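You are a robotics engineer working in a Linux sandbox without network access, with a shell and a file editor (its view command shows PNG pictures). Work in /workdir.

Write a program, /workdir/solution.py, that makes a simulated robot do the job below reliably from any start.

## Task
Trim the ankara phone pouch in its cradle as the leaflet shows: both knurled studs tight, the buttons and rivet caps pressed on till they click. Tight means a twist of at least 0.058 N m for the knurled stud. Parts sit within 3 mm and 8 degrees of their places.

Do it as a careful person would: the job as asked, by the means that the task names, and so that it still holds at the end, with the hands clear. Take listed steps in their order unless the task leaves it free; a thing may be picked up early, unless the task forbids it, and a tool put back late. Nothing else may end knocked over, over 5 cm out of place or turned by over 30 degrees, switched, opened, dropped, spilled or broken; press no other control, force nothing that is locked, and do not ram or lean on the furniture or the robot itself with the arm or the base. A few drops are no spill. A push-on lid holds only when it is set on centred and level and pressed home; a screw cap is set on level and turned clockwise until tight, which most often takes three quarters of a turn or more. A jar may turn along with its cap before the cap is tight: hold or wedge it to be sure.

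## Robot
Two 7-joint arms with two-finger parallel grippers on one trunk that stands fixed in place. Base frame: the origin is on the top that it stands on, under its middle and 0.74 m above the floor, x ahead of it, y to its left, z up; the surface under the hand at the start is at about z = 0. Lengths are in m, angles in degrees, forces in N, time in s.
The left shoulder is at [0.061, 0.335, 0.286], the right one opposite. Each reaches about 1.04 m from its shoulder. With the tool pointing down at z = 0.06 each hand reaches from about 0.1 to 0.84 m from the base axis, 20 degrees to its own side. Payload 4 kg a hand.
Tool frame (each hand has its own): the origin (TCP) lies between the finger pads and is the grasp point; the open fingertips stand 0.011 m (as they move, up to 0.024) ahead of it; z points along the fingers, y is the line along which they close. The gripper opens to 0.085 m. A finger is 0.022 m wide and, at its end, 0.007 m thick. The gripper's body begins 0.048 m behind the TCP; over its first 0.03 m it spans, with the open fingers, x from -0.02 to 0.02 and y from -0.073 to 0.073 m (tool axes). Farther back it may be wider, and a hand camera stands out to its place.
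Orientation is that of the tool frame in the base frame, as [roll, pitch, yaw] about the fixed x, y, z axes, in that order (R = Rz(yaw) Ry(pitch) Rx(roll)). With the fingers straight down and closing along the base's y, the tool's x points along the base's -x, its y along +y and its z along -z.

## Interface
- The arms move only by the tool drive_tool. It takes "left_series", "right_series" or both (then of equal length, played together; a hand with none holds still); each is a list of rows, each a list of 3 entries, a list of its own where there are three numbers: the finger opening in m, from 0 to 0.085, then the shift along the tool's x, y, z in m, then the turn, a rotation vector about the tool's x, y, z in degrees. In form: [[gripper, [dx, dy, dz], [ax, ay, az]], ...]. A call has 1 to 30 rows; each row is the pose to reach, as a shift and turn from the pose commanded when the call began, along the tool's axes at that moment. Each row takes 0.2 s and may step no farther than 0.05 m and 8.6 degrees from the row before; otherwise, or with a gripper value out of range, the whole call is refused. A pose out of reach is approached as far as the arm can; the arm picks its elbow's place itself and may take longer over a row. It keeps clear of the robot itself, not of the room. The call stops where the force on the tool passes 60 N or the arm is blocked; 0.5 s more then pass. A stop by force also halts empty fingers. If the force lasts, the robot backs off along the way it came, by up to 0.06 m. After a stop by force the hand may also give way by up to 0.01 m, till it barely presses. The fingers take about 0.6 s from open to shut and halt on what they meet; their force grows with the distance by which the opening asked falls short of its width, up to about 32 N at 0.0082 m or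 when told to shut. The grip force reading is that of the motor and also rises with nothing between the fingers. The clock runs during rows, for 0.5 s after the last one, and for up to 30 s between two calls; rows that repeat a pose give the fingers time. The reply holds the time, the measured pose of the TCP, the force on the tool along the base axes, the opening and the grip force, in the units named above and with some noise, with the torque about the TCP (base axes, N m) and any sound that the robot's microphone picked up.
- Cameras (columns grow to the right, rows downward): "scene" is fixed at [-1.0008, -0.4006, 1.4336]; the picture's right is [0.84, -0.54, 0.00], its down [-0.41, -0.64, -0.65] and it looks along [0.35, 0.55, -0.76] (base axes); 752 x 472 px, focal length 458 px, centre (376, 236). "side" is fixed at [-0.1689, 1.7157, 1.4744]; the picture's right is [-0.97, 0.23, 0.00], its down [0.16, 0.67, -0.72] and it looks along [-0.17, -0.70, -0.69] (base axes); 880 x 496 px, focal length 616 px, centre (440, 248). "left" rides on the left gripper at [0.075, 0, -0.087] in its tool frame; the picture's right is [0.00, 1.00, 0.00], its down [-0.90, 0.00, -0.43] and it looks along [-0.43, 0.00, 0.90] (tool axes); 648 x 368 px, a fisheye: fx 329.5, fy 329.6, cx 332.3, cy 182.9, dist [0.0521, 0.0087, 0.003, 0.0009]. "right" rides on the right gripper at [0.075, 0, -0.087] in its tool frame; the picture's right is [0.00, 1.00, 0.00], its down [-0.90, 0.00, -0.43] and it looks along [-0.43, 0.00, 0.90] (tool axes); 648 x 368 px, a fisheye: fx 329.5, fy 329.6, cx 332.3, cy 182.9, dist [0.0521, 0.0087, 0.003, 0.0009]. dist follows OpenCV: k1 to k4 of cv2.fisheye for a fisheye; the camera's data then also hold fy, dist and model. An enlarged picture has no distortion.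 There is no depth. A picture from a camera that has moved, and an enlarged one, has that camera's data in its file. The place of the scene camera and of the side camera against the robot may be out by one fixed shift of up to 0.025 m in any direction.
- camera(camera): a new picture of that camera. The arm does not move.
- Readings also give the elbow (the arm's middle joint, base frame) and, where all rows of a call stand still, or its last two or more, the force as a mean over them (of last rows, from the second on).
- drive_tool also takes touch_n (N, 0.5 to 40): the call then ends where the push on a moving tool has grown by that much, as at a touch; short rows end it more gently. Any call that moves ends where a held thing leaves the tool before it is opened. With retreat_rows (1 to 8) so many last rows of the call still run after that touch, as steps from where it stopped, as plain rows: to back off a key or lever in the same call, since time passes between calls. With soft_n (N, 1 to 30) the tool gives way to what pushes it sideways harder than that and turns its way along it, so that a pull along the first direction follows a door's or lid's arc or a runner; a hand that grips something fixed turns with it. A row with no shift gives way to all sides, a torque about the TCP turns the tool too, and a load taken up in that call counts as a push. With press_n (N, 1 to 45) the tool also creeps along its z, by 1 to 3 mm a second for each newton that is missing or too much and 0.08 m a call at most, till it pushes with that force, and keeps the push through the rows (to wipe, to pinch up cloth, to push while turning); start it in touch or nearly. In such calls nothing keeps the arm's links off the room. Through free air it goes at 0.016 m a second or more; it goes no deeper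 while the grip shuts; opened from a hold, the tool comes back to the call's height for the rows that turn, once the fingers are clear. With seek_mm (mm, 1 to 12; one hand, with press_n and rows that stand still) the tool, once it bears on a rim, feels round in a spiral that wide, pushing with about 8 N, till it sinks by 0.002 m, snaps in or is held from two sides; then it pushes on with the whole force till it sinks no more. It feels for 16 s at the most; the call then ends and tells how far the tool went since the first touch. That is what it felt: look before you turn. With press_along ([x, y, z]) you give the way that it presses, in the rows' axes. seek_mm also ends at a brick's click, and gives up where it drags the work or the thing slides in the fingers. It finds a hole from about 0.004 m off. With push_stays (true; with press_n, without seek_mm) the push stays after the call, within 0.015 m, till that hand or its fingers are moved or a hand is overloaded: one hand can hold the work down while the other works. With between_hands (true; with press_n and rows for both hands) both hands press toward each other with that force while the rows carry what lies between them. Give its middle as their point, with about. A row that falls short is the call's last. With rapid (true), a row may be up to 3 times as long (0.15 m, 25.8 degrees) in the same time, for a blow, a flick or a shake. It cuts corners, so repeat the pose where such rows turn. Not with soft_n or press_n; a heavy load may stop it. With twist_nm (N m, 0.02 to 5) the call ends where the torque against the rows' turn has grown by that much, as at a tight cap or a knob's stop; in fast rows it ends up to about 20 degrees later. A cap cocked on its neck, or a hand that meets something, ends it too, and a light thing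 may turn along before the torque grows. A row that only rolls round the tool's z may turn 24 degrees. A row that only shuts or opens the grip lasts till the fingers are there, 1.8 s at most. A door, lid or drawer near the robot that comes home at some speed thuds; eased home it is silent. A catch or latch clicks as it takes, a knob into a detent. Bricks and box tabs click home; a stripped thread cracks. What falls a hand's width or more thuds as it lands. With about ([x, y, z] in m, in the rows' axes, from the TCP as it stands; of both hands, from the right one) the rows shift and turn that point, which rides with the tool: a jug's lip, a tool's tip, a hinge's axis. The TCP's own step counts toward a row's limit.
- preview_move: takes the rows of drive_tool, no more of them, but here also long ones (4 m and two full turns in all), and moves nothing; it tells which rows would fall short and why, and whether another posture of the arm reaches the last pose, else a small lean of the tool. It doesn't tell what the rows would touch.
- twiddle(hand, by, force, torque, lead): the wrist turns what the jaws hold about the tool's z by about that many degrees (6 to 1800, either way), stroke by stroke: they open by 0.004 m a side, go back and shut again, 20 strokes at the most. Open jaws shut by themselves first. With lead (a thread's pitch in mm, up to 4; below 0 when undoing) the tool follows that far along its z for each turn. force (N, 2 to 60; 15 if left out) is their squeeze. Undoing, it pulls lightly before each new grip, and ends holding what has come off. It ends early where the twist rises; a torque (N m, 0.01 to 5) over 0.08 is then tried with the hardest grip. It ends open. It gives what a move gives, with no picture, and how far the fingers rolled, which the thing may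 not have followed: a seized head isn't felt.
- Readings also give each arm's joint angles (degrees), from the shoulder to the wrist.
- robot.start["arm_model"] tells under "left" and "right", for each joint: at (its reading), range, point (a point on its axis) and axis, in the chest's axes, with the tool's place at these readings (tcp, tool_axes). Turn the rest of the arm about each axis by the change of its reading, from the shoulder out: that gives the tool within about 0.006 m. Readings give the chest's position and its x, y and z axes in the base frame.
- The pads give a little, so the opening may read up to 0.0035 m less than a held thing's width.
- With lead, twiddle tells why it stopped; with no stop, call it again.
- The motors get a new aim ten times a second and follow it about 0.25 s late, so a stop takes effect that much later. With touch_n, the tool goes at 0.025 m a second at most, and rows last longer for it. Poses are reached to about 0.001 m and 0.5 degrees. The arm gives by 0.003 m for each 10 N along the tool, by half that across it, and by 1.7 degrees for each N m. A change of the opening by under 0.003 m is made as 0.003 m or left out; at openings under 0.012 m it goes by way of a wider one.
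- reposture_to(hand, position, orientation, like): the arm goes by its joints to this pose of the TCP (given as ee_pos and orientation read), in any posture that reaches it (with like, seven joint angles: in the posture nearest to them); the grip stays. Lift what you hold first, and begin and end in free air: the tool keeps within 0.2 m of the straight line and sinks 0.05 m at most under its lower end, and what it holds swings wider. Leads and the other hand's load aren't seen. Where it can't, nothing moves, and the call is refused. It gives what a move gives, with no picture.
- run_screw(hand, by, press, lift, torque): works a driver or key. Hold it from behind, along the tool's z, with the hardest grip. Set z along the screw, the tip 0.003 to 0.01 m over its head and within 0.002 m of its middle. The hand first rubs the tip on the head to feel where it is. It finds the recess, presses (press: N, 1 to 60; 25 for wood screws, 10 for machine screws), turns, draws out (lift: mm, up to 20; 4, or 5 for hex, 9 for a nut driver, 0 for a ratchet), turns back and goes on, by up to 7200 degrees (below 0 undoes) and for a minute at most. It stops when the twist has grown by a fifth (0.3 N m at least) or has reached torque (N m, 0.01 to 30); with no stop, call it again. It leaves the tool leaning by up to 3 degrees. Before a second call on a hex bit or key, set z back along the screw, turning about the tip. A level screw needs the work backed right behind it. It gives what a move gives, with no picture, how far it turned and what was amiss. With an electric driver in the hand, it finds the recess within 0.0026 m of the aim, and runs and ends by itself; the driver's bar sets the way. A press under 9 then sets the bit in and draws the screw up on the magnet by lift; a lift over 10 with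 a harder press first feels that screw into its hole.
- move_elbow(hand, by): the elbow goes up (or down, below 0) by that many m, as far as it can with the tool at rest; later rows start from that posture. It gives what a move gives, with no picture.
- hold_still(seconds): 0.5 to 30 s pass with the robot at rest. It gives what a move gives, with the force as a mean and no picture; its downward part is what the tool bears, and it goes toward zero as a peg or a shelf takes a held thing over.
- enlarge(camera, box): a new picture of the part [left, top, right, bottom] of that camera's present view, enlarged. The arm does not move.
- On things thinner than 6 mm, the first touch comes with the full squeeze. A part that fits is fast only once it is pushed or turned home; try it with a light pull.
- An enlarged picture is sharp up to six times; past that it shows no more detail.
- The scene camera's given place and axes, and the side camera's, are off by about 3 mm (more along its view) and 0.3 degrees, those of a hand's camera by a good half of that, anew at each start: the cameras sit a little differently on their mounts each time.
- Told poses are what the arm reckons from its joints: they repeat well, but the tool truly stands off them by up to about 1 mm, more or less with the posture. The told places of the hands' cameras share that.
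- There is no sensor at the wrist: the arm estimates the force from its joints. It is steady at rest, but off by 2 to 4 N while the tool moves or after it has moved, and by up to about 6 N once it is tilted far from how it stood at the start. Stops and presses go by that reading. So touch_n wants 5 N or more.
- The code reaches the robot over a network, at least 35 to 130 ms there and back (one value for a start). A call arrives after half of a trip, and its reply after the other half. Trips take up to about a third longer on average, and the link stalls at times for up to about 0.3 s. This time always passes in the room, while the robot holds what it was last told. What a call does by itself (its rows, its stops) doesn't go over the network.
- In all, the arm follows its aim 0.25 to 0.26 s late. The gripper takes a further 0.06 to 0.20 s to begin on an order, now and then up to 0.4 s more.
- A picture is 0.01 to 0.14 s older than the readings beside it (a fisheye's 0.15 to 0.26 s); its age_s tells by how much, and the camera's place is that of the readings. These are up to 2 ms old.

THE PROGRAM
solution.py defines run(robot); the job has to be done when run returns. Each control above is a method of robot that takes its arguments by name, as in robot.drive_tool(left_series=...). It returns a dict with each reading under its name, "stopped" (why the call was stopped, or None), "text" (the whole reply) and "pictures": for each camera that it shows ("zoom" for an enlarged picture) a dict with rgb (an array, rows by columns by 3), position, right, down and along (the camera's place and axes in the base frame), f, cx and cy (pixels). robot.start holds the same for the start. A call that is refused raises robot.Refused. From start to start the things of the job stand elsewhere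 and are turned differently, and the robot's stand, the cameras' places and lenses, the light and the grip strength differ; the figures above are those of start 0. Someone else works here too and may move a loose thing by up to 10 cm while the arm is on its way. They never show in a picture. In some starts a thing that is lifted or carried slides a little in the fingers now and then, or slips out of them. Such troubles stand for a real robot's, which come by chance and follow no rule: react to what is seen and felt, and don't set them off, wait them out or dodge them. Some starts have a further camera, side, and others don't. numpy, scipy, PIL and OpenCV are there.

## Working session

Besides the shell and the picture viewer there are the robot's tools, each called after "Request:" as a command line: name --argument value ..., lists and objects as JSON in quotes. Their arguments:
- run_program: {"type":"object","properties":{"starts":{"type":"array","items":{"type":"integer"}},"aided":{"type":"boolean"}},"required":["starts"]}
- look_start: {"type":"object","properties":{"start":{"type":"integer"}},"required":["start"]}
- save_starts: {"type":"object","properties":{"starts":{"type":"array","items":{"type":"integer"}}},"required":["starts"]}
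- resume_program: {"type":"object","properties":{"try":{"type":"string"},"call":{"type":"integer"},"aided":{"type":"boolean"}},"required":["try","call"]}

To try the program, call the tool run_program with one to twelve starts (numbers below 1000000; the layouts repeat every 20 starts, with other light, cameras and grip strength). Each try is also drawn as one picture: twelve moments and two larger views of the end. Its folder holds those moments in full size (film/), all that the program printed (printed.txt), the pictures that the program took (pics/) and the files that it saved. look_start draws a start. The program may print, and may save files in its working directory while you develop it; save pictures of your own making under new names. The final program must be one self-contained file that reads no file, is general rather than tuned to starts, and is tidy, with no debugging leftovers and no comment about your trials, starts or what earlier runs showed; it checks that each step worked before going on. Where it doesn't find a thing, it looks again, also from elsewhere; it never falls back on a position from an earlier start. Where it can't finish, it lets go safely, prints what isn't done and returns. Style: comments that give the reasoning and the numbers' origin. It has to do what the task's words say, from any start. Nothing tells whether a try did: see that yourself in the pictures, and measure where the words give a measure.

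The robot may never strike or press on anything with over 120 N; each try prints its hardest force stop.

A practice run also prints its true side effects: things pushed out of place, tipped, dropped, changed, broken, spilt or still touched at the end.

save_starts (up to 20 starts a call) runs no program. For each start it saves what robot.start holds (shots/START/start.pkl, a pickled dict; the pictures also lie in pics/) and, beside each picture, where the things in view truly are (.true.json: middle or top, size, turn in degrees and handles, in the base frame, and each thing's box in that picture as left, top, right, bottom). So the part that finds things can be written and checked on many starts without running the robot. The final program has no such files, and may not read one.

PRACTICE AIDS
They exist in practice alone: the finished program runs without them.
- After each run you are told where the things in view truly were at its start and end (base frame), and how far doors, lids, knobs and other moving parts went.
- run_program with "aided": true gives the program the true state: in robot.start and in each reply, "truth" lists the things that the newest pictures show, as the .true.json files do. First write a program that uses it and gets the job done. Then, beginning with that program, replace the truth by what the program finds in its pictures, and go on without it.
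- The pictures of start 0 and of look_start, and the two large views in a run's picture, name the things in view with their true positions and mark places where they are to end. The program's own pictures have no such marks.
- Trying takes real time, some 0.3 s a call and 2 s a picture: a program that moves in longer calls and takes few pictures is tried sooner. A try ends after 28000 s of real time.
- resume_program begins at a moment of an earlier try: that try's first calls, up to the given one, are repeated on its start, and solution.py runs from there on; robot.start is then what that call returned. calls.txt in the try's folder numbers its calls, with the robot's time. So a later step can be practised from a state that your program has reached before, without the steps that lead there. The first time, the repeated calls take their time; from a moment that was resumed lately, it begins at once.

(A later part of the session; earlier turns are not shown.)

```bash
cd /workdir && cat dev/src/60_job.py
```

```text
# --------------------------------------------------------------------------------- job

class Job:
    CARRY_Z = 0.09     # of the TCP: a held part then clears a stud on its post by 15 mm
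    TRIES = 8          # for each step

    def __init__(self, robot):
        self.robot = robot
        self.right, self.left = Hand(robot, "right"), Hand(robot, "left")
        self.hands = self.right, self.left
        self.pouch = self.leaflet = None
        self.loose = {}        # kind -> likely poses of loose parts, best first
        self.stands = []       # blocks for the emptied stands, in the pouch's frame
        self.done = []         # places whose part is on and fastened
        self.failures = []     # (hand, stance) at which a grip or a placing went wrong
        self.attempt = 0       # at the present step; later ones look from elsewhere
        self.heard = 0         # clicks before the present step
        self.astray = False    # its part looked to be on its pin, but did not feel so

    # ---- getting about

    def route(self, start, goal):
        """Waypoints to a goal, over the parts.  The camera stands out 0.1 m, so the wrist turns
        only in a lane between the robot's trunk and the leaflet, and nearly upright."""
        if start.near(goal, 0.075, 10):
            top = max(start.at[2], goal.at[2])
            return [start.raised(top), goal.raised(top), goal]
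        far = self.leaflet.foot.at[0] - 0.135 if self.leaflet else 0.38
        ends = [s.raised(max(s.at[2], self.CARRY_Z)) for s in (start, goal)]
        lane = [Stance(np.array([np.clip(s.at[0], 0.22, far), *s.at[1:]]), s.yaw,
                       float(np.clip(s.lean, -22, 22))) for s in ends]
        return [ends[0], *lane, ends[1], goal]

    def travel(self, hand, goal, step=0.04, rest=2):
        self.clear_way_for(hand)
        hand.move(*self.route(hand.stance, goal), step=step, rest=rest)

    def park(self, hand):
        """Takes a hand up and out to its own side."""
        goal = Stance(np.array([0.35, -0.3 if hand is self.right else 0.62, 0.3]), hand.easy_yaw + 40)
        try:
            if not hand.stance.near(goal, 0.02, 10):
                hand.move(*self.route(hand.stance, goal))
        except Trouble:
            # Going by the joints may dip by 0.05 m, so it has to begin well over the parts.
            if hand.tool.at[2] < self.CARRY_Z + 0.05:
                hand.move(hand.stance.raised(self.CARRY_Z + 0.07))
            hand.unwind(goal)
        if hand.contorted:
            hand.unwind(goal)

    def clear_way_for(self, hand):
        self.park(self.left if hand is self.right else self.right)

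    def in_reach(self, hand, *stances):
        """Whether a hand can travel to these stances in turn, once the other has made way."""
        if not all(hand.comfortable(stance) for stance in stances):
            return False
        self.clear_way_for(hand)
        legs = zip((hand.stance, *stances), stances)
        return hand.reaches([point for leg in legs for point in self.route(*leg)])

    def vantage(self, hand, point, yaws, distance, sidestep=0.0):
        """A stance in reach, as upright as may be, from which a hand sees a point, and one
        beside it."""
        for lean, yaw, side in itertools.product((0, 10, -10, 20, -20), yaws, {sidestep, -sidestep}):
            stance = facing(point, yaw, lean, distance)
            pair = stance.shifted(side * stance.pose.axes[:, 1]), stance
            if (all(clearance(s, hand.OPEN, [], self.leaflet) > 0.015 for s in pair)
                    and self.in_reach(hand, *pair)):
                return pair
        return None

    # ---- looking round

    def overview(self, hand, x, y, leans):
        """Wide pictures from 0.3 m up, steep and slanting, each also enlarged in two halves."""
        views = []
        at = np.array([x, y, 0.3]) + [(0, 0, 0), (-0.04, 0.05, 0), (0.02, -0.05, 0)][self.attempt % 3]
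        for lean in leans:
            stance = Stance(at, 0.0 if hand is self.right else -15.0, lean)
            if self.in_reach(hand, stance):
                hand.gap = hand.OPEN
                self.travel(hand, stance)
                views += [hand.picture(), hand.enlarge([40, 0, 340, 230]),
                          hand.enlarge([324, 0, 624, 230])]
        return views

    def find_pouch(self):
        """Finds the pouch in wide pictures, and gives them."""
        views = []
        for y in (0.08, -0.15, 0.2):
            views += self.overview(self.right, 0.33, y, (22, -8))
            pose = spot_pouch(wide(views))
            if pose:
                self.pouch = self.pouch or Pouch(pose)
                # A navy part that lies against the pouch misleads the wide pictures, so its print
                # counts for more: first where it was, and then anywhere near.
                for reach in (8 * MM, 0.25):
                    if any(self.pouch.locate(view, reach) for view in views):
                        break
                    self.pouch.pose = pose
                return views
        raise Trouble("the pouch is not to be seen")

    def plain(self, views, kind):
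        """Views without what is known to look like a kind of part: the print, mounted parts."""
        if kind.colour == "navy":
            views = [self.pouch.without_print(view) for view in views]
        for place in self.done:
            if place.kind.colour == kind.colour or (kind, place.kind) == (CAP, WHITE):
                views = [v.painted(v.cover(place.kind, place.on(self.pouch.pose))) for v in views]
        return views

    def survey(self):
        """Looks over the table within reach and lists where the parts still wanted seem to be."""
        views = self.find_pouch()
        x, y = self.pouch.pose.at[:2]
        views += self.overview(self.right, x + 0.03, y - 0.31, (-8, 22))
        views += self.overview(self.left, x + 0.06, max(y + 0.33, 0.5), (22, 0))
        self.leaflet = self.leaflet or Leaflet(wide(views), self.pouch.pose)
        # Large parts come first and claim their ground: a corner of the band looks like a strap.
        claimed, plain, self.loose = [], {}, {}
        for kind in sorted(filter(self.wanted, KINDS), key=lambda kind: -kind.size.prod()):
            if kind.colour not in plain:
                plain[kind.colour] = self.plain(views, kind)
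            # A level of 11 mm cuts a stud on the table or on the board; the rest lie higher.
            level = Pose.level(x + 0.06, y - 0.06, 11 * MM if kind is STUD else 21 * MM)
            points = grid(level, 0.3, 0.48, 3 * MM if kind.flat else 1.5 * MM)
            poses = [pose for _, pose in candidates(plain[kind.colour], kind, points, 14)
                     if self.is_free(kind, pose.at, claimed)]
            # Of two like parts the one nearer the pouch goes first, for it may be in the way.
            likely = sorted(poses[:self.wanted(kind)], key=lambda p: norm(p.at - self.pouch.pose.at))
            self.loose[kind] = likely + poses[len(likely):5]
            claimed += [(kind, pose) for pose in likely]

    def wanted(self, kind):
        return sum(place.kind is kind and place not in self.done for place in LEAFLET_STEPS)

    def is_free(self, kind, point, claimed):
        """Rules out the leaflet's own pictures, and parts of this colour that are known."""
        x, y, _ = self.leaflet.foot.local(point)
        return not (x > -4 * MM and abs(y) < 0.225 + 0.3 * x) and not any(
            other.colour == kind.colour and block_of(other, pose).gap_to(point) < 4 * MM
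            for other, pose in claimed)

    def calibrate(self, hand):
        """Corrects a hand camera's mount on the bare pins, and learns the pouch's print."""
        views, poses = [], []
        hand.gap = hand.OPEN
        middle = self.pouch.pose.place([9 * MM, 0, 0])
        for distance in (0.12, 0.14):
            for yaw in (0, -90, -180) if hand is self.right else (-90, -180, -270):
                stances = self.vantage(hand, middle, [yaw, yaw - 30, yaw + 30], distance)
                if stances:
                    self.travel(hand, stances[0], rest=4)
                    view = hand.look(middle, 0.09)
                    share, pose = fit_pins(view, self.pouch.pose)
                    if share > SEEN:
                        views.append(view)
                        poses.append(pose)
            if len(views) >= 3:
                mount, pose, misfit = solve_mount(views, poses)
                if misfit < 0.5 * MM:
                    hand.mount, self.pouch.pose = mount, pose
                    for view in views:
                        self.pouch.learn(view, fit_outline([view], PINS, pose, SLIDE + RISE + SPIN)[1])
                    return
        raise Trouble(f"the {hand.side} camera does not make out the pins")

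    def relocate(self, hand, point):
        """Finds the pouch anew round a point, in the frame of this hand as it stands."""
        if not (self.pouch.locate(hand.look(point, 0.06))
                or self.pouch.locate(hand.look((point + self.pouch.pose.at) / 2, 0.09), 20 * MM)):
            raise Trouble("the pouch's print is not recognised")

    def inspect(self, kind, point):
        """A part's pose from two close pictures 60 mm apart, or None if it is not there."""
        yaws = np.roll([0, 45, -45, 90, -90, 135, -135], -3 * self.attempt)
        for hand in sorted(self.hands, key=lambda hand: abs(norm(point - hand.shoulder) - 0.45)):
            stances = self.vantage(hand, point, hand.easy_yaw + yaws, 0.09, 0.06)
            if stances:
                hand.gap, views = hand.OPEN, []
                for stance in stances:
                    self.travel(hand, stance, rest=3)
                    views.append(hand.look(point, 0.022 + 0.55 * kind.size.max()))
                if block_of(CLOTH, self.pouch.pose).gap_to(point) < 0:
                    self.pouch.locate(hand.look(point, 0.07))
                return measure(views, self.plain(views, kind), kind, point)
        return None

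    def find(self, kind):
        """The pose of a loose part."""
        while self.loose.get(kind):
            guess = self.loose[kind].pop(0)
            pose = self.inspect(kind, guess.at)
            if pose:
                self.loose[kind] = [other for other in self.loose[kind]
                                    if norm((other.at - pose.at)[:2]) > 0.012]
                # The ends of bright metal are hard to tell apart, but not if it was laid there.
                if on_side(kind, pose) and pose.axes[:, 2] @ guess.axes[:, 2] < -0.7:
                    return centred(kind, pose.axes @ turn(Y, 180), pose.place(kind.middle))
                return pose
        raise Trouble(f"no loose {kind.name} is to be seen")

    def refit(self, hand, kind, pose, reach):
        """A part's pose in a new picture, from a good guess; None if it is not there."""
        view = hand.look(pose.place(kind.middle), 0.55 * kind.size.max() + reach + 3 * MM)
        spin = SPIN if kind.flat else []
        tries = [slide_outline([view], kind, pose.nudged(np.r_[np.zeros(5), off]), reach)
                 for off in ((-3, -1.5, 0, 1.5, 3) if spin else (0,))]
        share, pose = fit_outline([view], kind, max(tries, key=lambda t: t[0])[1], SLIDE + spin)
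        return pose if share > 0.7 * SEEN else None

    # ---- taking a part

    def planner(self, kind, pose):
        """A planner that knows the fixture, the mounted parts and the other loose ones."""
        # The fixture's heights count from the table, so the seats' heights have to as well.
        pouch = Pose.level(*self.pouch.pose.at[:2], POUCH_Z, self.pouch.pose.yaw)
        blocks = fixture_blocks(pouch)
        blocks += [replace(stand, pose=pouch @ stand.pose) for stand in self.stands]
        blocks += [block_of(place.kind, place.on(pouch)) for place in self.done]
        for other, poses in self.loose.items():
            blocks += [block_of(other, guess.shifted(-4 * MM * Z))
                       for guess in poses[:self.wanted(other) - (other is kind)]
                       if norm((guess.at - pose.place(kind.middle))[:2]) > 12 * MM]
        return Planner(kind, pose, pouch, blocks, self.leaflet, self.failures)

    def choose(self, plans):
        """The best plan that is in reach, if any.  Plans are tried in bands of like cost, hand
        by hand, since the other hand has to make way for each trial.  Those of a band are much
        alike, so only some are tried."""
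        plans = sorted((plan for plan in plans if plan.cost < 100), key=lambda plan: plan.cost)
        for _, band in itertools.groupby(plans, lambda plan: (plan.cost - plans[0].cost) // 5):
            band = list(band)
            for hand in dict.fromkeys(plan.hand for plan in band):
                own = [plan for plan in band if plan.hand is hand]
                for plan in own[:3] + own[3::max(1, len(own) // 8)]:
                    if self.in_reach(hand, plan.pick, plan.drop):
                        return plan
        return None

    def plan(self, place, pose, moves):
        """How to take a part.  One that does not lie square and upright, or leaves the fingers
        too little room, is first laid down on a free spot; less readily with each such move."""
        planner = self.planner(place.kind, pose)
        plans = planner.to_seat(self.hands, place) if pose.tilt < 0.01 else []
        if min((plan.cost for plan in plans), default=math.inf) > 12 + 8 * moves:
            plans += [replace(plan, cost=plan.cost + 12) for either in planner.both_ways()
                      for plan in either.to_free_spot(self.hands)]
        plan = self.choose(plans)
        if not plan:
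            raise Trouble(f"there is no room to grip the {place.kind.name}")
        return plan

    def draw_out(self, kind, pose):
        """Draws a flat part that has fallen where it can't be gripped toward more room; tells
        whether it did."""
        if not kind.flat or on_stand(kind, pose):
            return False
        planner = self.planner(kind, pose)
        failures = sum(norm((stance.at - pose.at)[:2]) < 0.04 for _, stance in self.failures)
        # From a cost of 13 on, the fingers would meet something.
        if any(plan.cost + 7 * failures < 13 for either in planner.both_ways()
               for hand in self.hands for plan in either.all_picks(hand)):
            return False
        plan = self.choose(planner.strokes(self.hands))
        if plan:
            hand, way = plan.hand, (plan.drop.at - plan.pick.at) * [1, 1, 0]
            hand.gap = 0.0
            self.travel(hand, plan.pick.shifted(0.015 * Z))
            if not hand.sink(0.025):
                raise Trouble(f"the {kind.name} is no longer where it was")
            hand.push(6, 2.0, way)
            hand.back_off(0.02)
            self.loose[kind].insert(0, Pose(pose.place(kind.middle) + way / 2))
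        return bool(plan)

    def grip(self, plan, kind, pose):
        """Grips a part and measures how it lies in the fingers."""
        hand, width = plan.hand, grip_span(kind, pose, plan.pick.yaw)[1]
        hand.gap = width + 2 * MARGIN
        height = pose.place(kind.cloud)[:, 2].max() - underside(kind, pose) + 8 * MM
        self.travel(hand, plan.pick.shifted(height * Z), rest=3)
        seen = self.refit(hand, kind, pose, 4.5 * MM)
        if not seen:
            raise Trouble(f"the {kind.name} is no longer where it was")
        stance, _ = grip_stance(kind, seen, plan.pick.yaw + wrap(seen.yaw - pose.yaw), plan.pick.lean,
                                plan.aside)
        hand.move(stance.shifted(height * Z))
        hand.settle(stance.at + height * Z, tolerance=0.7 * MM)
        touched = hand.sink(height, step=3 * MM, force=8)
        if touched and hand.tool.at[2] > stance.at[2] + 1.5 * MM:
            raise Trouble(f"the fingers met something beside the {kind.name}")
        if (kind.flat or kind is CAP) and not on_stand(kind, pose):
            # There are only 4 or 5 mm to take hold of, so the fingertips feel for the ground.
            hand.sink(5 * MM, step=0.8 * MM)
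            hand.back_off(fingertip(width) - fingertip(hand.gap))
        elif not touched:
            hand.settle(stance.at, tolerance=0.5 * MM)
        # 5 mm short of the width squeezes with about 27 N, which marks none of the parts.
        hand.set_gap(width - 5 * MM)
        # The closing fingers centre the part between them.
        held = hand.tool.inverse() @ seen
        held.at[1] -= hand.tool.local(grip_span(kind, seen, stance.yaw)[0])[1]
        hand.load = Load(kind, held, width)
        hand.check_hold()
        seen = plan.to_seat and self.refit(hand, kind, hand.tool @ held, 2.5 * MM)
        if seen:
            # So if it is seen off their middle, it is the camera's mount that is still out.
            seen = hand.tool.inverse() @ seen
            error = seen.place(kind.middle)[1] * Y
            hand.mount = hand.mount.shifted(-error)
            hand.load.held = held if kind.metal else seen.shifted(-error)
        if on_stand(kind, pose):
            x, y, peg = np.multiply(STANDS[kind], MM)
            self.stands.append(Block(self.pouch.pose.inverse() @ pose, (x, y), STAND_Z + peg))
        hand.lift(0.012, step=0.004)

    def lay_down(self, hand, stance):
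        """Lays the held part on the board under a stance."""
        kind = hand.load.kind
        self.travel(hand, stance, step=0.025)
        hand.sink(Planner.HOVER + 5 * MM, step=2 * MM)
        hand.back_off(MM)
        laid = hand.tool @ hand.load.held
        self.loose.setdefault(kind, []).insert(0, Pose(laid.place(kind.middle), laid.axes))
        hand.let_go()

    # ---- setting it on its pins

    def clicked(self):
        return self.right.clicks + self.left.clicks > self.heard

    def lower(self, hand, place, goal):
        """Lowers the held part onto a goal; tells whether the pins went into its holes."""
        def height():
            return ((hand.tool @ hand.load.held).at[2] - goal[2]) / MM

        hand.settle(goal + (max(place.pins) + 0.5) * MM * Z, hand.load.held.at)
        # A hole's rim may catch on a pin's taper.  Each new light push then draws it on further.
        for _ in range(5):
            before = height()
            hand.sink((before - place.loose + 1) * MM)
            hand.check_hold()
            # Leaning fingers meet the cloth before the part does.
            if height() < place.loose + 1.2 or hand.lowest < goal[2] + 1.5 * MM or self.clicked():
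                return True
            if before - height() < 0.25:
                break
        # A part that missed stands on the tips.  One that has them well inside slides on alone.
        return height() < min(place.pins) - 1.6

    def set_down(self, hand, place, drop):
        """Carries the held part to its place, and lets it go on its pins."""
        kind, gripped = place.kind, hand.load.held
        hover = (max(place.pins) + 4) * MM * Z
        self.travel(hand, drop.shifted(hover), step=0.025, rest=3)
        # A hole takes a pin's tip that is up to 1.6 mm off; after two misses the aim feels round.
        for trial, off in enumerate(1.3 * MM * np.array([0 * X, 0 * X, X, -X, Y, -Y])):
            hand.check_hold()
            self.relocate(hand, place.on(self.pouch.pose).at)
            # Only a new picture tells if the part has slid in the fingers.  But it misleads if the
            # part slid down, and on metal that mirrors the pads, so it is believed by turns.
            seen = trial % 2 == kind.metal and self.refit(hand, kind, hand.tool @ gripped, 2.5 * MM)
            hand.load.held = hand.tool.inverse() @ seen if seen else gripped
            part, target = hand.tool @ hand.load.held, place.on(self.pouch.pose)
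            goal = target.at + turn(Z, hand.stance.yaw) @ off
            askew = wrap(target.yaw - part.yaw, 180) if kind.flat else 0.0
            hand.move(Stance(hand.stance.at + goal + hover - part.at, hand.stance.yaw + askew,
                             hand.stance.lean))
            if self.lower(hand, place, goal):
                hand.let_go()
                self.astray = False
                return
            hand.back_off((goal + hover - (hand.tool @ hand.load.held).at)[2])
        raise Trouble(f"the {kind.name} does not go onto its pin")

    def bring(self, place):
        """Gets a loose part onto its pins; gives the hand that did, or None if it was on them."""
        kind, pose = place.kind, None
        for moves in range(8):
            before, pose = pose, self.find(kind)
            # A stud is left on its post in any case: its thread may have taken.
            if place.holds(self.pouch.pose, pose) and not (self.astray and kind.snaps):
                return None
            stuck = before and norm((pose.at - before.at)[:2]) < 3 * MM
            if not stuck and self.draw_out(kind, pose):
                continue
            plan = self.plan(place, pose, moves)
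            try:
                self.grip(plan, kind, pose)
                if plan.to_seat:
                    self.set_down(plan.hand, place, plan.drop)
                    return plan.hand
                self.lay_down(plan.hand, plan.drop)
            except Trouble:
                self.failures.append((plan.hand, plan.hand.stance))
                raise
        raise Trouble(f"the {kind.name} does not come to lie upright")

    # ---- fastening

    def over_seat(self, place, hand):
        """Brings a hand straight over a seat, free to turn; this hand if it can."""
        above = place.on(self.pouch.pose).at * [1, 1, 0] + (POUCH_Z + 0.085) * Z
        for hand in dict.fromkeys((hand, *self.hands)):
            yaws = [hand.stance.yaw, *(hand.easy_yaw + np.array([0, -60, 60]))]
            for yaw in np.roll(yaws, -self.attempt):
                low = Stance(above - 0.06 * Z, yaw)
                if (all(hand.comfortable(Stance(low.at, yaw + more)) for more in (-60, 60))
                        and self.in_reach(hand, Stance(above, yaw), low)):
                    hand.gap = hand.OPEN
                    self.travel(hand, Stance(above, yaw), rest=3)
                    self.relocate(hand, place.on(self.pouch.pose).at)
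                    return hand
        raise Trouble(f"no hand reaches straight down on the {place.kind.name}")

    def sits(self, hand, place):
        """Whether a picture from over its seat shows a part on its pins."""
        # A stud may be anywhere along its thread, so it is looked for half way.
        target = place.on(self.pouch.pose).shifted(min(place.loose, 2.2) * MM * Z)
        view = hand.look(target.place(place.kind.middle), 0.55 * place.kind.size.max() + 8 * MM)
        return self.clicked() or (not self.astray and lies_at(view, place.kind, target))

    def feel_top(self, hand, place):
        """Sets the shut fingertips on a round part; gives its height above its seat in mm."""
        home = place.on(self.pouch.pose).at + (place.kind.size[2] + fingertip(0.0)) * Z
        above = (place.loose + 7) * MM
        hand.set_gap(0.0)
        hand.move(Stance(home + (above + 2 * MM) * Z, hand.stance.yaw), step=0.02)
        hand.settle(home + above * Z, tolerance=0.9 * MM)
        hand.sink(above + 3 * MM)
        return (hand.tool.at[2] - home[2]) / MM

    def press_home(self, hand, place):
        """Presses a button or cap with the shut fingertips until it clicks.  The grip alone
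        could not: a part slides in it at about 27 N."""
        for force in (25, 45, 45):
            if not self.clicked():
                hand.push(force, 1.4)
        if not self.clicked():
            self.astray = True
            raise Trouble(f"the {place.kind.name} does not click")

    def screw_home(self, hand, place):
        """Runs a stud down its post and tightens it."""
        width = STUD.size[0]
        # At 5 mm over the strap the fingertips hold the knurl all the way down, and they pass
        # over the strap's own pin and D-ring.
        axis = place.on(self.pouch.pose).at + (5 * MM + fingertip(width)) * Z
        hand.back_off(5 * MM)
        hand.set_gap(width + 2 * MARGIN)
        hand.settle(axis + 0.015 * Z)
        if hand.sink(0.015, step=3 * MM, force=8):
            raise Trouble("the fingers met something beside the stud")
        # The thread's 4.4 mm at a pitch of 0.7 mm are 2300 degrees.  The twist asked for is about
        # twice the 0.058 N m that count as tight, and it has to come up twice running.
        yaw, stops = hand.stance.yaw, 0
        for _ in range(8):
            hand.settle(axis)
            hand.set_gap(width - 3.5 * MM)
            stopped = hand.twiddle(by=720, force=20, torque=0.11, lead=0.7)
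            hand.set_gap(width + 1.5 * MARGIN)
            hand.move(Stance(hand.stance.at, yaw))
            stops = stops + 1 if "rose to the torque" in str(stopped) else 0
            if stops == 2:
                hand.back_off(0.02)
                if self.feel_top(hand, place) < place.loose / 2:
                    return
                break
        raise Trouble("the stud does not come down tight")

    def fasten(self, hand, place):
        """Feels that a round part is on its pin, and screws or presses it home."""
        # A bare pin is 2.7 mm or more lower, and a part that leans on it 3 mm or more higher.
        # The touch is good to about 1 mm, and is doubted more with each try.
        height, slack = self.feel_top(hand, place), 0.15 * self.attempt
        if not self.clicked() and not -1.5 - slack < height < place.loose + 1.8 + slack:
            self.astray = True
            raise Trouble(f"the {place.kind.name} does not feel to be on its pin")
        (self.screw_home if place.kind is STUD else self.press_home)(hand, place)
        hand.back_off(0.02)

    def study_band(self, hand, place):
        """Learns the band's dots, from where enough of the print shows beside it."""
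        point = self.pouch.pose.place([-25 * MM, 0, 0])
        for yaw in hand.easy_yaw + np.array([45, -45]):
            stances = self.vantage(hand, point, [yaw, yaw - 30, yaw + 30], 0.11)
            if stances:
                self.travel(hand, stances[0], rest=4)
                view = hand.look(point, 0.08)
                if self.pouch.locate(view):
                    self.pouch.learn_patch(view, place)

    # ---- the whole

    def free_hands(self):
        """After a mishap: lays down what is still held, and takes both hands up and away."""
        for hand in sorted(self.hands, key=lambda hand: hand.tool.at[2]):
            if hand.holds_load() and not self.clicked():
                hand.back_off(0.02)
                planner = self.planner(hand.load.kind, hand.tool @ hand.load.held)
                planner.gap = hand.load.width + 2 * MARGIN
                for _, stance in planner.free_spots(hand, hand.stance.lean)[:20]:
                    if self.in_reach(hand, stance):
                        self.lay_down(hand, stance)
                        break
            if hand.load or hand.tool.at[2] < self.CARRY_Z:
                hand.let_go()
            self.park(hand)

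    def prepare(self):
        if not self.attempt:
            self.survey()
        for hand in (self.left, self.right):
            self.calibrate(hand)

    def fit(self, place):
        """One step of the leaflet."""
        kind = place.kind
        # After a mishap the part may well sit on its pins: it was let go, or slipped, over them.
        hand = self.attempt and self.over_seat(place, self.right)
        if not (hand and self.sits(hand, place)):
            if self.attempt:
                self.loose[kind].insert(0, Pose(place.on(self.pouch.pose).place(kind.middle)))
            carrier = self.bring(place)
            hand = self.over_seat(place, carrier if carrier and kind is not STUD else self.right)
            if carrier and not self.sits(hand, place):
                raise Trouble(f"the {kind.name} is not on its pin")
        if kind is BAND:
            self.study_band(hand, place)
        elif not kind.flat and not self.clicked():
            self.fasten(hand, place)
        self.done.append(place)

    def persist(self, step, *arguments):
        """Does a step; after a mishap it takes stock of the table and tries again."""
        self.heard, self.failures, self.astray = self.right.clicks + self.left.clicks, [], False
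        for self.attempt in range(self.TRIES):
            try:
                if self.attempt:
                    self.free_hands()
                    self.survey()
                return step(*arguments)
            except (Trouble, self.robot.Refused) as trouble:
                print(f"Mishap: {trouble}")
        raise Trouble("the step keeps failing")

    def trim(self):
        self.persist(self.prepare)
        for place in LEAFLET_STEPS:
            self.persist(self.fit, place)


def run(robot):
    job = Job(robot)
    for step in (job.trim, job.free_hands):
        try:
            step()
        except (Trouble, robot.Refused) as trouble:
            print(f"Giving up: {trouble}")
    missing = [place.kind.name for place in LEAFLET_STEPS if place not in job.done]
    print("Not done: " + ", ".join(missing) if missing else "The pouch is trimmed.")
```

```bash
cd /workdir && cat dev/src/40_hand.py
```

```text
# ------------------------------------------------------------------------------- hands

def attitude(yaw, lean):
    """Tool axes with the fingers down, leaning about the line along which they close.

    At yaw 0 the camera is on the robot's side; a lean above 0 tips the wrist away from it.
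    """
    return turn(Z, yaw) @ turn(Y, lean) @ np.diag([-1.0, 1.0, -1.0])


def fingertip(gap):
    """How far the fingertips stand ahead of the TCP: they swing on links 57.5 mm long."""
    return math.sqrt(0.0575 ** 2 - (gap / 2 - 0.0055) ** 2) - 0.033


@dataclass
class Stance:
    """A pose of the tool.  Its yaw is not wrapped, so it also tells how the wrist is wound."""
    at: np.ndarray
    yaw: float
    lean: float = 0.0

    @property
    def pose(self):
        return Pose(self.at, attitude(self.yaw, self.lean))

    def shifted(self, by):
        return Stance(self.at + by, self.yaw, self.lean)

    def raised(self, z):
        return Stance(np.array([*self.at[:2], z]), self.yaw, self.lean)

    def near(self, other, distance, degrees):
        return (norm(self.at - other.at) < distance
                and math.hypot(self.yaw - other.yaw, self.lean - other.lean) < degrees)

    def toward(self, goal, step, degrees):
        """Stances on the straight way to a goal, no farther apart than the two limits."""
        angle = math.hypot(goal.yaw - self.yaw, goal.lean - self.lean)
        count = max(1, math.ceil(norm(goal.at - self.at) / step), math.ceil(angle / degrees))
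        return [Stance(self.at + (goal.at - self.at) * t, self.yaw + (goal.yaw - self.yaw) * t,
                       self.lean + (goal.lean - self.lean) * t)
                for t in np.arange(1, count + 1) / count]


@dataclass
class Load:
    """A part in the fingers: its pose in the tool's frame and its width between the pads."""
    kind: Kind
    held: Pose
    width: float


class Hand:
    """One arm with its gripper and camera."""

    OPEN = 0.085

    def __init__(self, robot, side):
        self.robot, self.side, self.reply = robot, side, robot.start
        self.mount = Pose(np.zeros(3))
        self.fisheye = View(robot.start["pictures"][side], self.tool, self.mount)
        model = robot.start["arm_model"][side]
        self.shoulder = np.add(robot.start["chest position"], model["point"][1])
        self.roll_sense = np.sign(model["axis"][6][2])      # the two arms are mirror images
        self.gap, self.clicks = self.OPEN, 0
        self.load = None
        # The last joint turns 175 degrees either way, round about these yaws over the board.
        self.easy_yaw = -130.0 if side == "right" else -170.0
        self.resync()

    def read(self, name):
        return self.reply[f"{self.side}_{name}"]

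    @property
    def tool(self):
        axes = Rotation.from_euler("xyz", self.read("orientation"), degrees=True).as_matrix()
        return Pose(np.array(self.read("ee_pos"), float), axes)

    @property
    def lowest(self):
        """The height of the fingertips' lower corner."""
        tip = fingertip(self.read("finger_gap"))
        return self.tool.place([[-11 * MM, 0, tip], [11 * MM, 0, tip]])[:, 2].min()

    def resync(self):
        """Takes the measured pose for the commanded one, from which rows are counted."""
        self.aim = self.tool
        across, along = self.aim.axes[:, 1], self.aim.axes[:, 2]
        yaw = math.degrees(math.atan2(-across[0], across[1]))
        lean = math.degrees(math.atan2(-along @ turn(Z, yaw) @ X, -along[2]))
        # The last joint's reading tells which way round the wrist is wound.
        roll = self.roll_sense * self.read("joint angles")[6]
        excess = self.roll(Stance(self.aim.at, yaw, lean)) - roll
        self.stance = Stance(self.aim.at, yaw - 360 * round(excess / 360), lean)

    def wrist(self, stance):
        """The wrist's middle, 0.31 m behind the TCP, as seen from the shoulder."""
        return stance.pose.place(-0.3095 * Z) - self.shoulder

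    def roll(self, stance):
        """About the angle that the last joint has at a stance."""
        x, y, _ = self.wrist(stance)
        return 180 + stance.yaw - math.degrees(math.atan2(y, x))

    def note(self, reply):
        self.reply = reply
        self.clicks += any(sound in str(reply.get("heard")) for sound in ("snap", "click"))
        return reply["stopped"]

    def rows(self, stances):
        steps = [self.aim.inverse() @ stance.pose for stance in stances]
        return [[self.gap, step.at.tolist(),
                 Rotation.from_matrix(step.axes).as_rotvec(degrees=True).tolist()] for step in steps]

    def play(self, stances, **options):
        """Drives through the stances; gives the reason if the robot stopped on the way."""
        for first in range(0, len(stances), 30):
            batch = stances[first:first + 30]
            turning = any((s.yaw, s.lean) != (self.stance.yaw, self.stance.lean) for s in batch)
            stopped = self.note(self.robot.drive_tool(**{self.side + "_series": self.rows(batch)},
                                                      **options))
            if not stopped:
                self.stance, self.aim = batch[-1], batch[-1].pose
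            elif turning:
                self.resync()
                return stopped
            else:
                self.stance = Stance(self.tool.at, self.stance.yaw, self.stance.lean)
                self.aim = self.stance.pose
                return stopped
        return None

    def move(self, *goals, step=0.04, rest=0):
        """Goes through free air; rest rows at the end let the arm settle for a picture."""
        for _ in range(2):
            path = [self.stance]
            for goal in goals:
                if goal is goals[-1] or not goal.near(path[-1], 3 * MM, 0.1):
                    path += path[-1].toward(goal, step, 7.5)
            stopped = self.play(path[1:] + [path[-1]] * rest)
            if stopped:
                raise Trouble(f"the {self.side} arm stopped: {stopped}")
            error = self.tool.inverse() @ self.aim
            if norm(error.at) < 5 * MM and Rotation.from_matrix(error.axes).magnitude() < 0.05:
                return
            # Rows count from the commanded pose, which after a stop is known only to a degree;
            # over a long way that adds up, and a short second move makes it good.
            self.resync()
            goals = goals[-1:]
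            if norm(self.read("wrist_force")) > 12:
                break
        raise Trouble(f"the {self.side} arm fell short of its aim")

    def settle(self, goal, offset=np.zeros(3), tolerance=0.4 * MM):
        """Brings a point that rides on the tool the last few mm to a goal, by the readings.

        The joints come to rest up to 1 mm off their aim.  About half of that stays from one
        small step to the next, so half of it is made good each time.
        """
        for _ in range(5):
            x, y, z = goal - self.tool.place(offset)
            if math.hypot(x, y) < tolerance and abs(z) < 0.7 * MM:
                return
            self.move(self.stance.shifted([x / 2, y / 2, np.clip(z, -1.2 * MM, 1.2 * MM)]))

    def sink(self, by, step=1.2 * MM, force=6):
        """Goes down until it touches; tells whether it did.  Short rows keep the touch light."""
        goal = self.stance.shifted(-by * Z)
        return self.play(self.stance.toward(goal, step, 7.5), touch_n=force) is not None

    def lift(self, by, step=0.01, rest=0):
        self.move(self.stance.shifted(by * Z), step=step, rest=rest)

    def push(self, force, seconds, way=np.zeros(3)):
        """Presses straight down, on the spot or along a level way, and then takes the load off:
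        the arm has given 0.3 mm for each N."""
        shares = np.linspace(0, 1, round(seconds / 0.2))
        self.play([self.stance.shifted(share * way) for share in shares], press_n=force,
                  press_along=(-Z @ self.aim.axes).tolist())
        self.stance = Stance(self.tool.at - 0.3 * MM * force * Z, self.stance.yaw, self.stance.lean)
        self.aim = self.stance.pose
        self.back_off(0.0)

    def back_off(self, by):
        """Rises out of a contact, and counts from where the tool then is."""
        goal = self.stance.raised(self.tool.at[2] + by)
        self.play(self.stance.toward(goal, 0.008, 7.5) + [goal])
        self.stance = Stance(self.tool.at, self.stance.yaw, self.stance.lean)
        self.aim = self.stance.pose

    def set_gap(self, gap):
        self.gap = float(np.clip(gap, 0.0, self.OPEN))
        self.play([self.stance] * 2)

    def holds_load(self):
        """The pads give up to 3.5 mm; empty fingers shut to the 5 mm less that is asked.  A firm
        hold reads 9 N or more."""
        return (bool(self.load) and -4 * MM < self.read("finger_gap") - self.load.width < 3 * MM
                and self.read("grasp_force") > 5)

    def check_hold(self):
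        if not self.holds_load():
            raise Trouble(f"the {self.load.kind.name} is not in the fingers")

    def let_go(self):
        """Opens by 3 mm a side, which also fences in a part that would roll, and rises."""
        self.set_gap(self.load.width + 6 * MM if self.load else self.read("finger_gap") + 6 * MM)
        self.load = None
        self.back_off(0.02)

    def twiddle(self, **options):
        """Turns what the fingers hold, stroke by stroke; gives the reason if it ended early."""
        stopped = self.note(self.robot.twiddle(hand=self.side, **options))
        self.resync()
        return stopped

    def comfortable(self, stance):
        """Whether the wrist is well inside the 0.243 to 0.73 m from the shoulder that the elbow
        allows, and the last joint well inside its 175 degrees."""
        return 0.265 < norm(self.wrist(stance)) < 0.71 and abs(self.roll(stance)) < 155

    @property
    def contorted(self):
        """Reaching across the trunk can leave the shoulder bent over backward."""
        first, second, *_ = self.read("joint angles")
        return abs(first) > 140 or second < -15

    def unwind(self, stance):
        """Goes by the joints to a stance, in a posture like the one that the arm began in."""
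        angles = Rotation.from_matrix(stance.pose.axes).as_euler("xyz", degrees=True)
        self.note(self.robot.reposture_to(hand=self.side, position=stance.at.tolist(),
                                          orientation=angles.tolist(),
                                          like=list(self.robot.start[self.side + "_joint angles"])))
        self.resync()

    def reaches(self, goals):
        """Asks the robot whether it can go through these stances from where it is."""
        path = [self.stance]
        for goal in goals:
            path += path[-1].toward(goal, 1.0, 100.0)
        try:
            reply = self.robot.preview_move(**{self.side + "_series": self.rows(path[1:])})
        except self.robot.Refused:
            return False
        return "every row is in reach" in reply["text"]

    def picture(self):
        reply = self.robot.camera(camera=self.side)
        return View(reply["pictures"][self.side], self.tool, self.mount)

    def enlarge(self, box):
        reply = self.robot.enlarge(camera=self.side, box=[int(edge) for edge in box])
        return View(reply["pictures"]["zoom"], self.tool, self.mount)

    def look(self, point, radius):
        """An enlarged picture of what lies within a radius of a point."""
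        self.fisheye.tool = self.tool
        self.fisheye.remount(self.mount)
        size = np.array(self.fisheye.rgb.shape[1::-1])
        # A box of 108 px is enlarged six times; a smaller one would show no more.
        half = np.clip(radius * self.fisheye.scale(point), 54, 170)
        middle = np.clip(self.fisheye.project(point), 20, size - 20)
        extent = np.minimum(half, np.minimum(middle, size - middle))
        return self.enlarge([*(middle - extent), *(middle + extent)])
```

```bash
cd /workdir && cat dev/src/25_find.py
```

```text
def colour_map(rgb, colour, step):
    """How much each pixel of a plan with this step looks like the colour, from 0 to 1.

    The logarithms of red/green and blue/green hardly change with the light.  They read about
    (-0.1, 0.5) on navy, (0.5, 0.5) on magenta, (0.25, -1.1) on yellow and brass, (0.6, -0.8)
    on orange, (-0.8, -0.5) on green, (0.3, -0.3) on wood and (-0.1, 0) on the board.
    """
    smooth = cv2.GaussianBlur(rgb, (0, 0), max(0.5, 0.8 * MM / step))
    log = np.log(smooth.astype(np.float32) + 6.0)
    red, blue = log[..., 0] - log[..., 1], log[..., 2] - log[..., 1]
    yellow = ramp(-blue - red, 0.3, 0.6)
    if colour == "yellow":
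        return yellow * ramp(red, -0.3, -0.1)
    if colour == "navy":
        return ramp(blue - np.maximum(red, 0), 0.18, 0.33)
    if colour == "cloth":
        return ramp(blue, 0.12, 0.27)
    if colour == "green":
        return ramp(-red, 0.35, 0.6)
    if colour == "orange":
        return ramp(red, 0.2, 0.35) * ramp(-blue, 0.4, 0.6) * ramp(red + 0.4 * blue, 0.0, 0.1)
    grey = 1 - ramp(np.hypot(red, blue + 0.06), 0.17, 0.3)
    around = cv2.medianBlur(smooth[..., 0], round(20 * MM / step) * 2 + 1)
    bright = ramp(log[..., 0] - np.log(around + 6.0), 0.05, 0.3)
    if colour == "white":
        return grey * bright
    # Chrome has no hue of its own, but it glitters where the board and shadows are smooth.
    detail = log[..., 0] - cv2.GaussianBlur(log[..., 0], (0, 0), 2 * MM / step)
    glitter = ramp(np.sqrt(cv2.GaussianBlur(detail ** 2, (0, 0), 1.5 * MM / step)), 0.012, 0.05)
    return ramp(cv2.GaussianBlur(grey, (0, 0), 1.5 * MM / step), 0.5, 0.9) * np.maximum(glitter, bright)


def stencil(corners, step, half):
    """A filter that gives the mean inside a convex outline less twice that of a belt round it."""
    mask = np.zeros((2 * half + 1,) * 2, np.uint8)
    hull = cv2.convexHull(np.round((corners[:, :2] / step + half) * 16).astype(np.int32))
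    cv2.fillConvexPoly(mask, hull, 1, shift=4)
    away = cv2.distanceTransform(1 - mask, cv2.DIST_L2, 3) * step
    belt = (away > 4 * MM) & (away < 10 * MM)
    return (mask / mask.sum() - 2 * belt / belt.sum()).astype(np.float32)


def match_shape(image, cloud, step, yaws):
    """For each pixel, the best response of a colour map to an outline, and the yaw of it."""
    half = int((np.hypot(cloud[:, 0], cloud[:, 1]).max() + 10 * MM) / step) + 1
    scores = np.array([cv2.filter2D(image, -1, stencil(cloud @ turn(Z, yaw).T, step, half),
                                    borderType=cv2.BORDER_REPLICATE) for yaw in yaws])
    return scores.max(0), np.asarray(yaws)[scores.argmax(0)]


def candidates(views, kind, points, count):
    """The likeliest places of a part on a grid of points, by colour and size: (score, pose)."""
    step = norm(points[0, 1] - points[0, 0])
    near = np.ones((int(12 * MM / step) | 1,) * 2)
    scores, yaws = [], []
    for view in views:
        rgb, shown = view.plan(points)
        # What is hidden may have any colour: else a corner of the band would pass for a strap.
        image = np.where(shown, colour_map(rgb, kind.colour, step), 0.5).astype(np.float32)
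        score, yaw = match_shape(image, kind.cloud, step, range(0, 180, 6) if kind.flat else [0])
        scores.append(np.maximum(score, 0))
        yaws.append(yaw)
    # Views from different sides put a tall part up to 6 mm apart, and brass that mirrors the
    # light has no colour in some of them, so the two best views nearby count.
    support = np.sort([cv2.dilate(score, near) for score in scores], axis=0)[-2:].mean(0)
    scores = np.array(scores)
    merit = 0.9 * support + 0.1 * scores.max(0)
    found = []
    for _ in range(count):
        best = np.unravel_index(merit.argmax(), merit.shape)
        if merit[best] < 0.12:
            break
        yaw = yaws[scores[:, best[0], best[1]].argmax()][best]
        found.append((float(merit[best]), Pose(points[best], turn(Z, yaw))))
        merit[np.linalg.norm(points - points[best], axis=-1) < 0.55 * kind.size[:2].sum()] = 0
    return found


def outline(kind, pose, view, rings=True):
    """Points of a part on the edges that a view should show, and the edges' normals there."""
    points, tangents = [], []
    for body in kind.bodies:
        pixels = view.project(pose.place(body))
        hull = cv2.convexHull(pixels.astype(np.float32), returnPoints=False)[:, 0]
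        hull = np.r_[hull, hull[0]]
        sides = np.diff(pixels[hull], axis=0)
        run = np.r_[0, np.cumsum(np.linalg.norm(sides, axis=1))]
        count = int(np.clip(run[-1] / view.scale(pose.at) / (0.7 * MM), 20, 140))
        marks = np.linspace(0, run[-1], count, endpoint=False)
        points.append(np.stack([np.interp(marks, run, column) for column in body[hull].T], -1))
        tangents.append(sides[np.searchsorted(run, marks, "right") - 1])
    sight = pose.local(view.camera.at)
    for ring, side in kind.rings if rings else ():
        if side * sight[2] > 0.25 * norm(sight):
            seen = view.project(pose.place(ring))
            points.append(ring)
            tangents.append(np.roll(seen, -1, 0) - np.roll(seen, 1, 0))
    normals = np.concatenate(tangents)[:, ::-1] * [1, -1]
    return np.concatenate(points), normals / np.linalg.norm(normals, axis=1, keepdims=True)


def edge_strength(view, blur, pixels, normals):
    """The colour gradient across and along the expected edge, at rows of pixels per normal."""
    xx, xy, yy = np.moveaxis(sample(view.filtered(blur)[0], pixels), -1, 0)
    nx, ny = normals.T[..., None].astype(np.float32)
    across = np.maximum(xx * nx * nx + 2 * xy * nx * ny + yy * ny * ny, 0)
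    return np.sqrt(across), np.sqrt(np.maximum(xx + yy - across, 0))


def stitching(view, kind, pose, blur=1.0, moved=np.zeros((1, 2))):
    """How much lighter the four seams of a flat part, 2.2 mm inside its edges, are than the cloth
    on both sides of them, for each shift in pixels.  The band's edge hardly shows on the pouch's
    stripe of the same cloth, but its seams do."""
    lines = (view.project(pose.place(kind.seam(inset * MM))) for inset in (2.2, 1.3, 3.1))
    seam, *beside = (sample(view.filtered(blur)[1], line[:, None] + moved).reshape(4, 40, -1).mean(1)
                     for line in lines)
    return seam - np.maximum(*beside)


def slide_outline(views, kind, pose, reach, step=0.35 * MM):
    """Tries the outline at level shifts of up to reach; gives the best score and pose."""
    shifts = grid(Pose(np.zeros(3)), reach, reach, step).reshape(-1, 3)
    total = 0.0
    for view in views:
        points, normals = outline(kind, pose, view)
        pixels = view.project(pose.place(points))
        moved = view.project(pose.at + shifts) - view.project(pose.at)
        blur = 0.7 * step * view.scale(pose.at)
        across, along = edge_strength(view, blur, pixels[:, None] + moved, normals)
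        total = total + np.mean(across / (across + 2 * along + 0.03), axis=0)
        if kind.flat:
            total = total + stitching(view, kind, pose, blur, moved).mean(0)
    return float(total.max()) / len(views), pose.shifted(shifts[total.argmax()])


def edge_offsets(view, kind, pose, reach, blur):
    """For each outline point, how far off along its normal the nearest clear edge lies (m)."""
    points, normals = outline(kind, pose, view)
    scale = view.scale(pose.at)
    offsets = np.linspace(-reach, reach, 33)
    pixels = view.project(pose.place(points))
    across, along = edge_strength(view, blur * scale,
                                  pixels[:, None] + normals[:, None] * offsets[:, None] * scale,
                                  normals)
    inner = across[:, 1:-1]
    peaks = (inner >= across[:, :-2]) & (inner > across[:, 2:]) & (inner > 2 * along[:, 1:-1])
    merit = peaks * (inner > 0.015) * inner * np.exp(-(offsets[1:-1] / reach) ** 2)
    clear = (merit.max(1) > 0) & view.inside(pixels, 5)
    return points[clear], normals[clear], offsets[1:-1][merit.argmax(1)][clear], len(points)


SLIDE, SPIN = [0, 1], [5]          # components of a step as Pose.nudged takes it
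RISE, TILT = [2], [3, 4]
FREE = SLIDE + RISE + TILT + SPIN
SEEN = 0.4                         # an outline with this share on edges is the part's


def fit_outline(views, kind, pose, free, coarse=1):
    """Draws an outline onto the edges within about coarse mm; gives the share of it that then
    lies on one, and its pose."""
    unit = np.diag([MM, MM, MM, 1.0, 1.0, 1.0])[free]
    size, blur = coarse * MM, min(coarse, 5) * 0.1 * MM
    for reach in (0.9, 0.7, 0.5, 0.5):
        slopes, offsets = [], []
        for view in views:
            points, normals, offset, _ = edge_offsets(view, kind, pose, reach * size, blur)
            here = view.project(pose.place(points))
            slopes.append(np.array([np.sum((view.project(pose.nudged(u).place(points)) - here)
                                           * normals, 1) for u in unit]).T / view.scale(pose.at))
            offsets.append(offset)
        slopes, offsets = np.concatenate(slopes) / size, np.concatenate(offsets) / size
        step = np.zeros(len(free))
        for _ in range(8):
            weighted = slopes.T / (1 + ((offsets - slopes @ step) / 0.15) ** 2)
            step = np.linalg.solve(weighted @ slopes + 0.01 * np.eye(len(free)), weighted @ offsets)
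        pose = pose.nudged(step @ unit)
    shares = [np.sum(abs(offset) < 0.3 * size) / count for *_, offset, count
              in (edge_offsets(view, kind, pose, 0.6 * size, blur) for view in views)]
    return float(min(shares)), pose


def lies_at(view, kind, pose):
    """Whether a view shows a part at a pose, within the play that it has on its pins."""
    if not kind.flat:
        share, fitted = fit_outline([view], kind, slide_outline([view], kind, pose, 3 * MM)[1], SLIDE)
        # A part has 0.55 or more of its outline on edges; the print round a bare pin has 0.45 at most.
        return share > 0.48 and norm(fitted.at - pose.at) < 2.7 * MM
    shifts = grid(pose, 1.6 * MM, 1.6 * MM, 0.2 * MM).reshape(-1, 3)
    moved = view.project(shifts) - view.project(pose.at)
    spin = math.degrees(1.5 * MM / (kind.size.max() - 0.022))
    poses = [pose @ Pose.level(0, 0, rise * MM, yaw)
             for rise in (-1, 0, 1) for yaw in np.linspace(-spin, spin, 9)]
    # The weakest of the four seams has a contrast of 0.2 or more; off the pins it is under 0.03.
    return max(stitching(view, kind, pose, 1.0, moved).min(0).max() for pose in poses) > 0.05


def centred(kind, axes, middle):
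    return Pose(middle - axes @ kind.middle, axes)


def underside(kind, pose):
    return float(pose.place(kind.cloud)[:, 2].min())


def along_sight(view, point, z):
    """The point at height z on a view's line of sight to a point."""
    ray = point - view.camera.at
    return view.camera.at + ray * (z - view.camera.at[2]) / ray[2]


def resting_fits(views, kind, spot):
    """Fits of a part that lies squarely on one of the known levels, near a spot of its colour."""
    if kind.flat:
        attitudes = [turn(Z, spot.yaw + end + off) for end in (0, 180) for off in (-3, -1.5, 0, 1.5, 3)]
    else:
        attitudes = [np.eye(3), turn(Y, 180)] + [turn(Z, a) @ turn(Y, 90) for a in range(0, 360, 15)]
    tries = []
    for axes, level in itertools.product(attitudes, LEVELS):
        height = -((kind.cloud - kind.middle) @ axes[2]).min()
        pose = centred(kind, axes, along_sight(views[-1], spot.at, level + height))
        # The spot of a cap is drawn toward the edge of its shadow by up to 9 mm.
        tries.append(slide_outline(views, kind, pose, (9 if kind is CAP else 5) * MM, 0.5 * MM))
    # A round part gets its chance upright, on its side and upside down alike.
    poses = [pose for _, pose in sorted(tries, key=lambda t: -t[0])]
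    groups = [[pose for pose in poses if round(pose.tilt) == tilt] for tilt in (0, 90, 180)]
    fits = []
    for pose in (pose for group in groups for pose in group[:8]):
        spin = SPIN if kind.flat or abs(pose.tilt - 90) < 45 else []
        pose = slide_outline(views, kind, pose, MM, 0.25 * MM)[1]
        pose = fit_outline(views, kind, pose, SLIDE + spin)[1]
        # The cameras tell heights to 1 or 2 mm, so the height is free for the verdict.
        share, free = fit_outline(views, kind, pose, SLIDE + RISE + spin)
        if abs(free.at[2] - pose.at[2]) < 3 * MM:
            fits.append((share - 15 * abs(free.at[2] - pose.at[2]), pose))
    return fits


def leaning_fits(views, patches, kind, spot):
    """Fits of a part in any attitude: first to the patch of its colour, then to its edges."""
    if kind.flat:
        attitudes = [spot.axes] + [spot.axes @ turn(axis, tilt)
                                   for tilt in (30, 70) for axis in (X, -X, Y, -Y)]
    else:
        attitudes = [np.eye(3)] + [turn(Z, a) @ turn(Y, tilt)
                                   for tilt in (35, 70) for a in range(0, 360, 45)]
    tries = []
    for axes, z in itertools.product(attitudes, (0.008, 0.022, 0.036)):
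        pose = centred(kind, axes, along_sight(views[-1], spot.at, z))
        for coarse in (4 + kind.size.max() / (10 * MM), 5, 2):
            share, pose = fit_outline(patches, kind, pose, FREE, coarse)
        tries.append((share, pose))
    fits = []
    for _, pose in sorted(tries, key=lambda t: -t[0])[:24]:
        # A patch of colour hardly tells the two ends of a part apart.
        for axes in (pose.axes, pose.axes @ turn(Z if kind.flat else Y, 180)):
            twin = fit_outline(views, kind, centred(kind, axes, pose.place(kind.middle)), FREE, 2)[1]
            fits.append(fit_outline(views, kind, twin, FREE))
    return fits


def hole_verdict(views, kind, pose):
    """From -1 to 1: whether the hole under a button or cap is dark where it ought to show."""
    verdicts = []
    for view in views:
        sight = pose.local(view.camera.at)
        if kind.snaps and sight[2] < -0.25 * norm(sight):
            hole, face = (sample(view.rgb, view.project(pose.place(circle(r, 0)))[None]).sum(-1) + 30
                          for r in (1.5, 3.6))
            verdicts.append(2 * ramp(np.percentile(np.log(face / hole), 25), 0.0, 0.3) - 1)
    return float(np.mean(verdicts)) if verdicts else 0.0


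def colour_verdict(patches, kind, pose):
    """How much more of the part's colour there is within its outline than just outside it."""
    verdicts = []
    for view in patches:
        middle = view.project(pose.place(kind.middle))
        spokes = view.project(pose.place(outline(kind, pose, view, rings=False)[0])) - middle
        beyond = 1 + 2.5 * MM * view.scale(pose.at) / np.linalg.norm(spokes, axis=1, keepdims=True)
        rows = middle + np.array([0.4 * spokes, 0.65 * spokes, 0.85 * spokes, beyond * spokes])
        likeness = np.maximum(sample(view.rgb[..., 0], rows) - 100.0, 0).mean(1) / 150
        verdicts.append(likeness[:3].mean() - likeness[3])
    return float(np.mean(verdicts))


def levelled(kind, pose):
    """A part that seems to lean a little near a known level is taken to lie squarely on it."""
    x, y, z = pose.place(kind.middle) - kind.middle
    level = min(LEVELS, key=lambda level: abs(level - z))
    slight = pose.tilt < (6 if kind.flat else 12) and abs(level - z) < 3.5 * MM
    return Pose.level(x, y, level, pose.yaw if kind.flat else 0.0) if slight else pose


def ring_end(views, pose):
    """A strap's pose, turned end for end if its D-ring shows only at the other end."""
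    brass = [view.patches("yellow", pose.at) for view in views]
    twin = pose @ Pose.level(0, 0, 0, 180)
    here, there = (np.mean([sample(view.rgb[..., 0], view.project(p.place(D_RING))[None])
                            for view in brass]) for p in (pose, twin))
    # The patches run from 100 to 250, and along a D-ring they read 190 or more.
    return twin if here < 125 and there > 160 else pose


def measure(views, plain, kind, near):
    """A loose part's pose from close views of two sides, or None if it is not near there.

    plain holds the same views with what is known to have the part's colour painted out.
    """
    spots = candidates(plain[-1:], kind, grid(Pose(near), 0.06, 0.06, MM), 3)
    patches = [view.patches(kind.colour, near) for view in plain]
    for score, spot in sorted(spots, key=lambda s: norm(s[1].at - near)):
        if score < 0.15 or norm(spot.at - near) > 0.04:
            continue
        # A free fit catches more stray edges than a bound one, most of all on metal, whose
        # sides mirror the ground.  So it has to be clearly better.
        fits = [(share, (0.25 if kind.metal else 0.12) - 0.08 * (abs(pose.tilt - 90) < 45), pose)
                for share, pose in resting_fits(views, kind, spot)]
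        fits += [(share, 0.0, pose) for share, pose in leaning_fits(views, patches, kind, spot)]
        rated = []
        for share, bonus, pose in fits:
            if share > 0.3 and underside(kind, pose) > -3 * MM:
                colour = colour_verdict(patches, kind, pose)
                # Share and colour add up to 1.3 or more on a part, and to under 1.2 on anything
                # else; brass reads 0.1 less, and chrome can be told by its edges alone.
                sure = share > 0.53 if kind is CAP else share + colour > 1.25 - 0.1 * kind.metal
                seams = np.mean([stitching(view, kind, pose) for view in views]) if kind.flat else 0.0
                merit = share + bonus + 0.3 * colour + 0.2 * hole_verdict(views, kind, pose) + seams
                rated += [(merit, pose)] if sure or (seams > 0.15 and colour > 0.3) else []
        if rated:
            pose = levelled(kind, max(rated, key=lambda fit: fit[0])[1])
            return ring_end(views, pose) if kind is STRAP else pose
    return None
```

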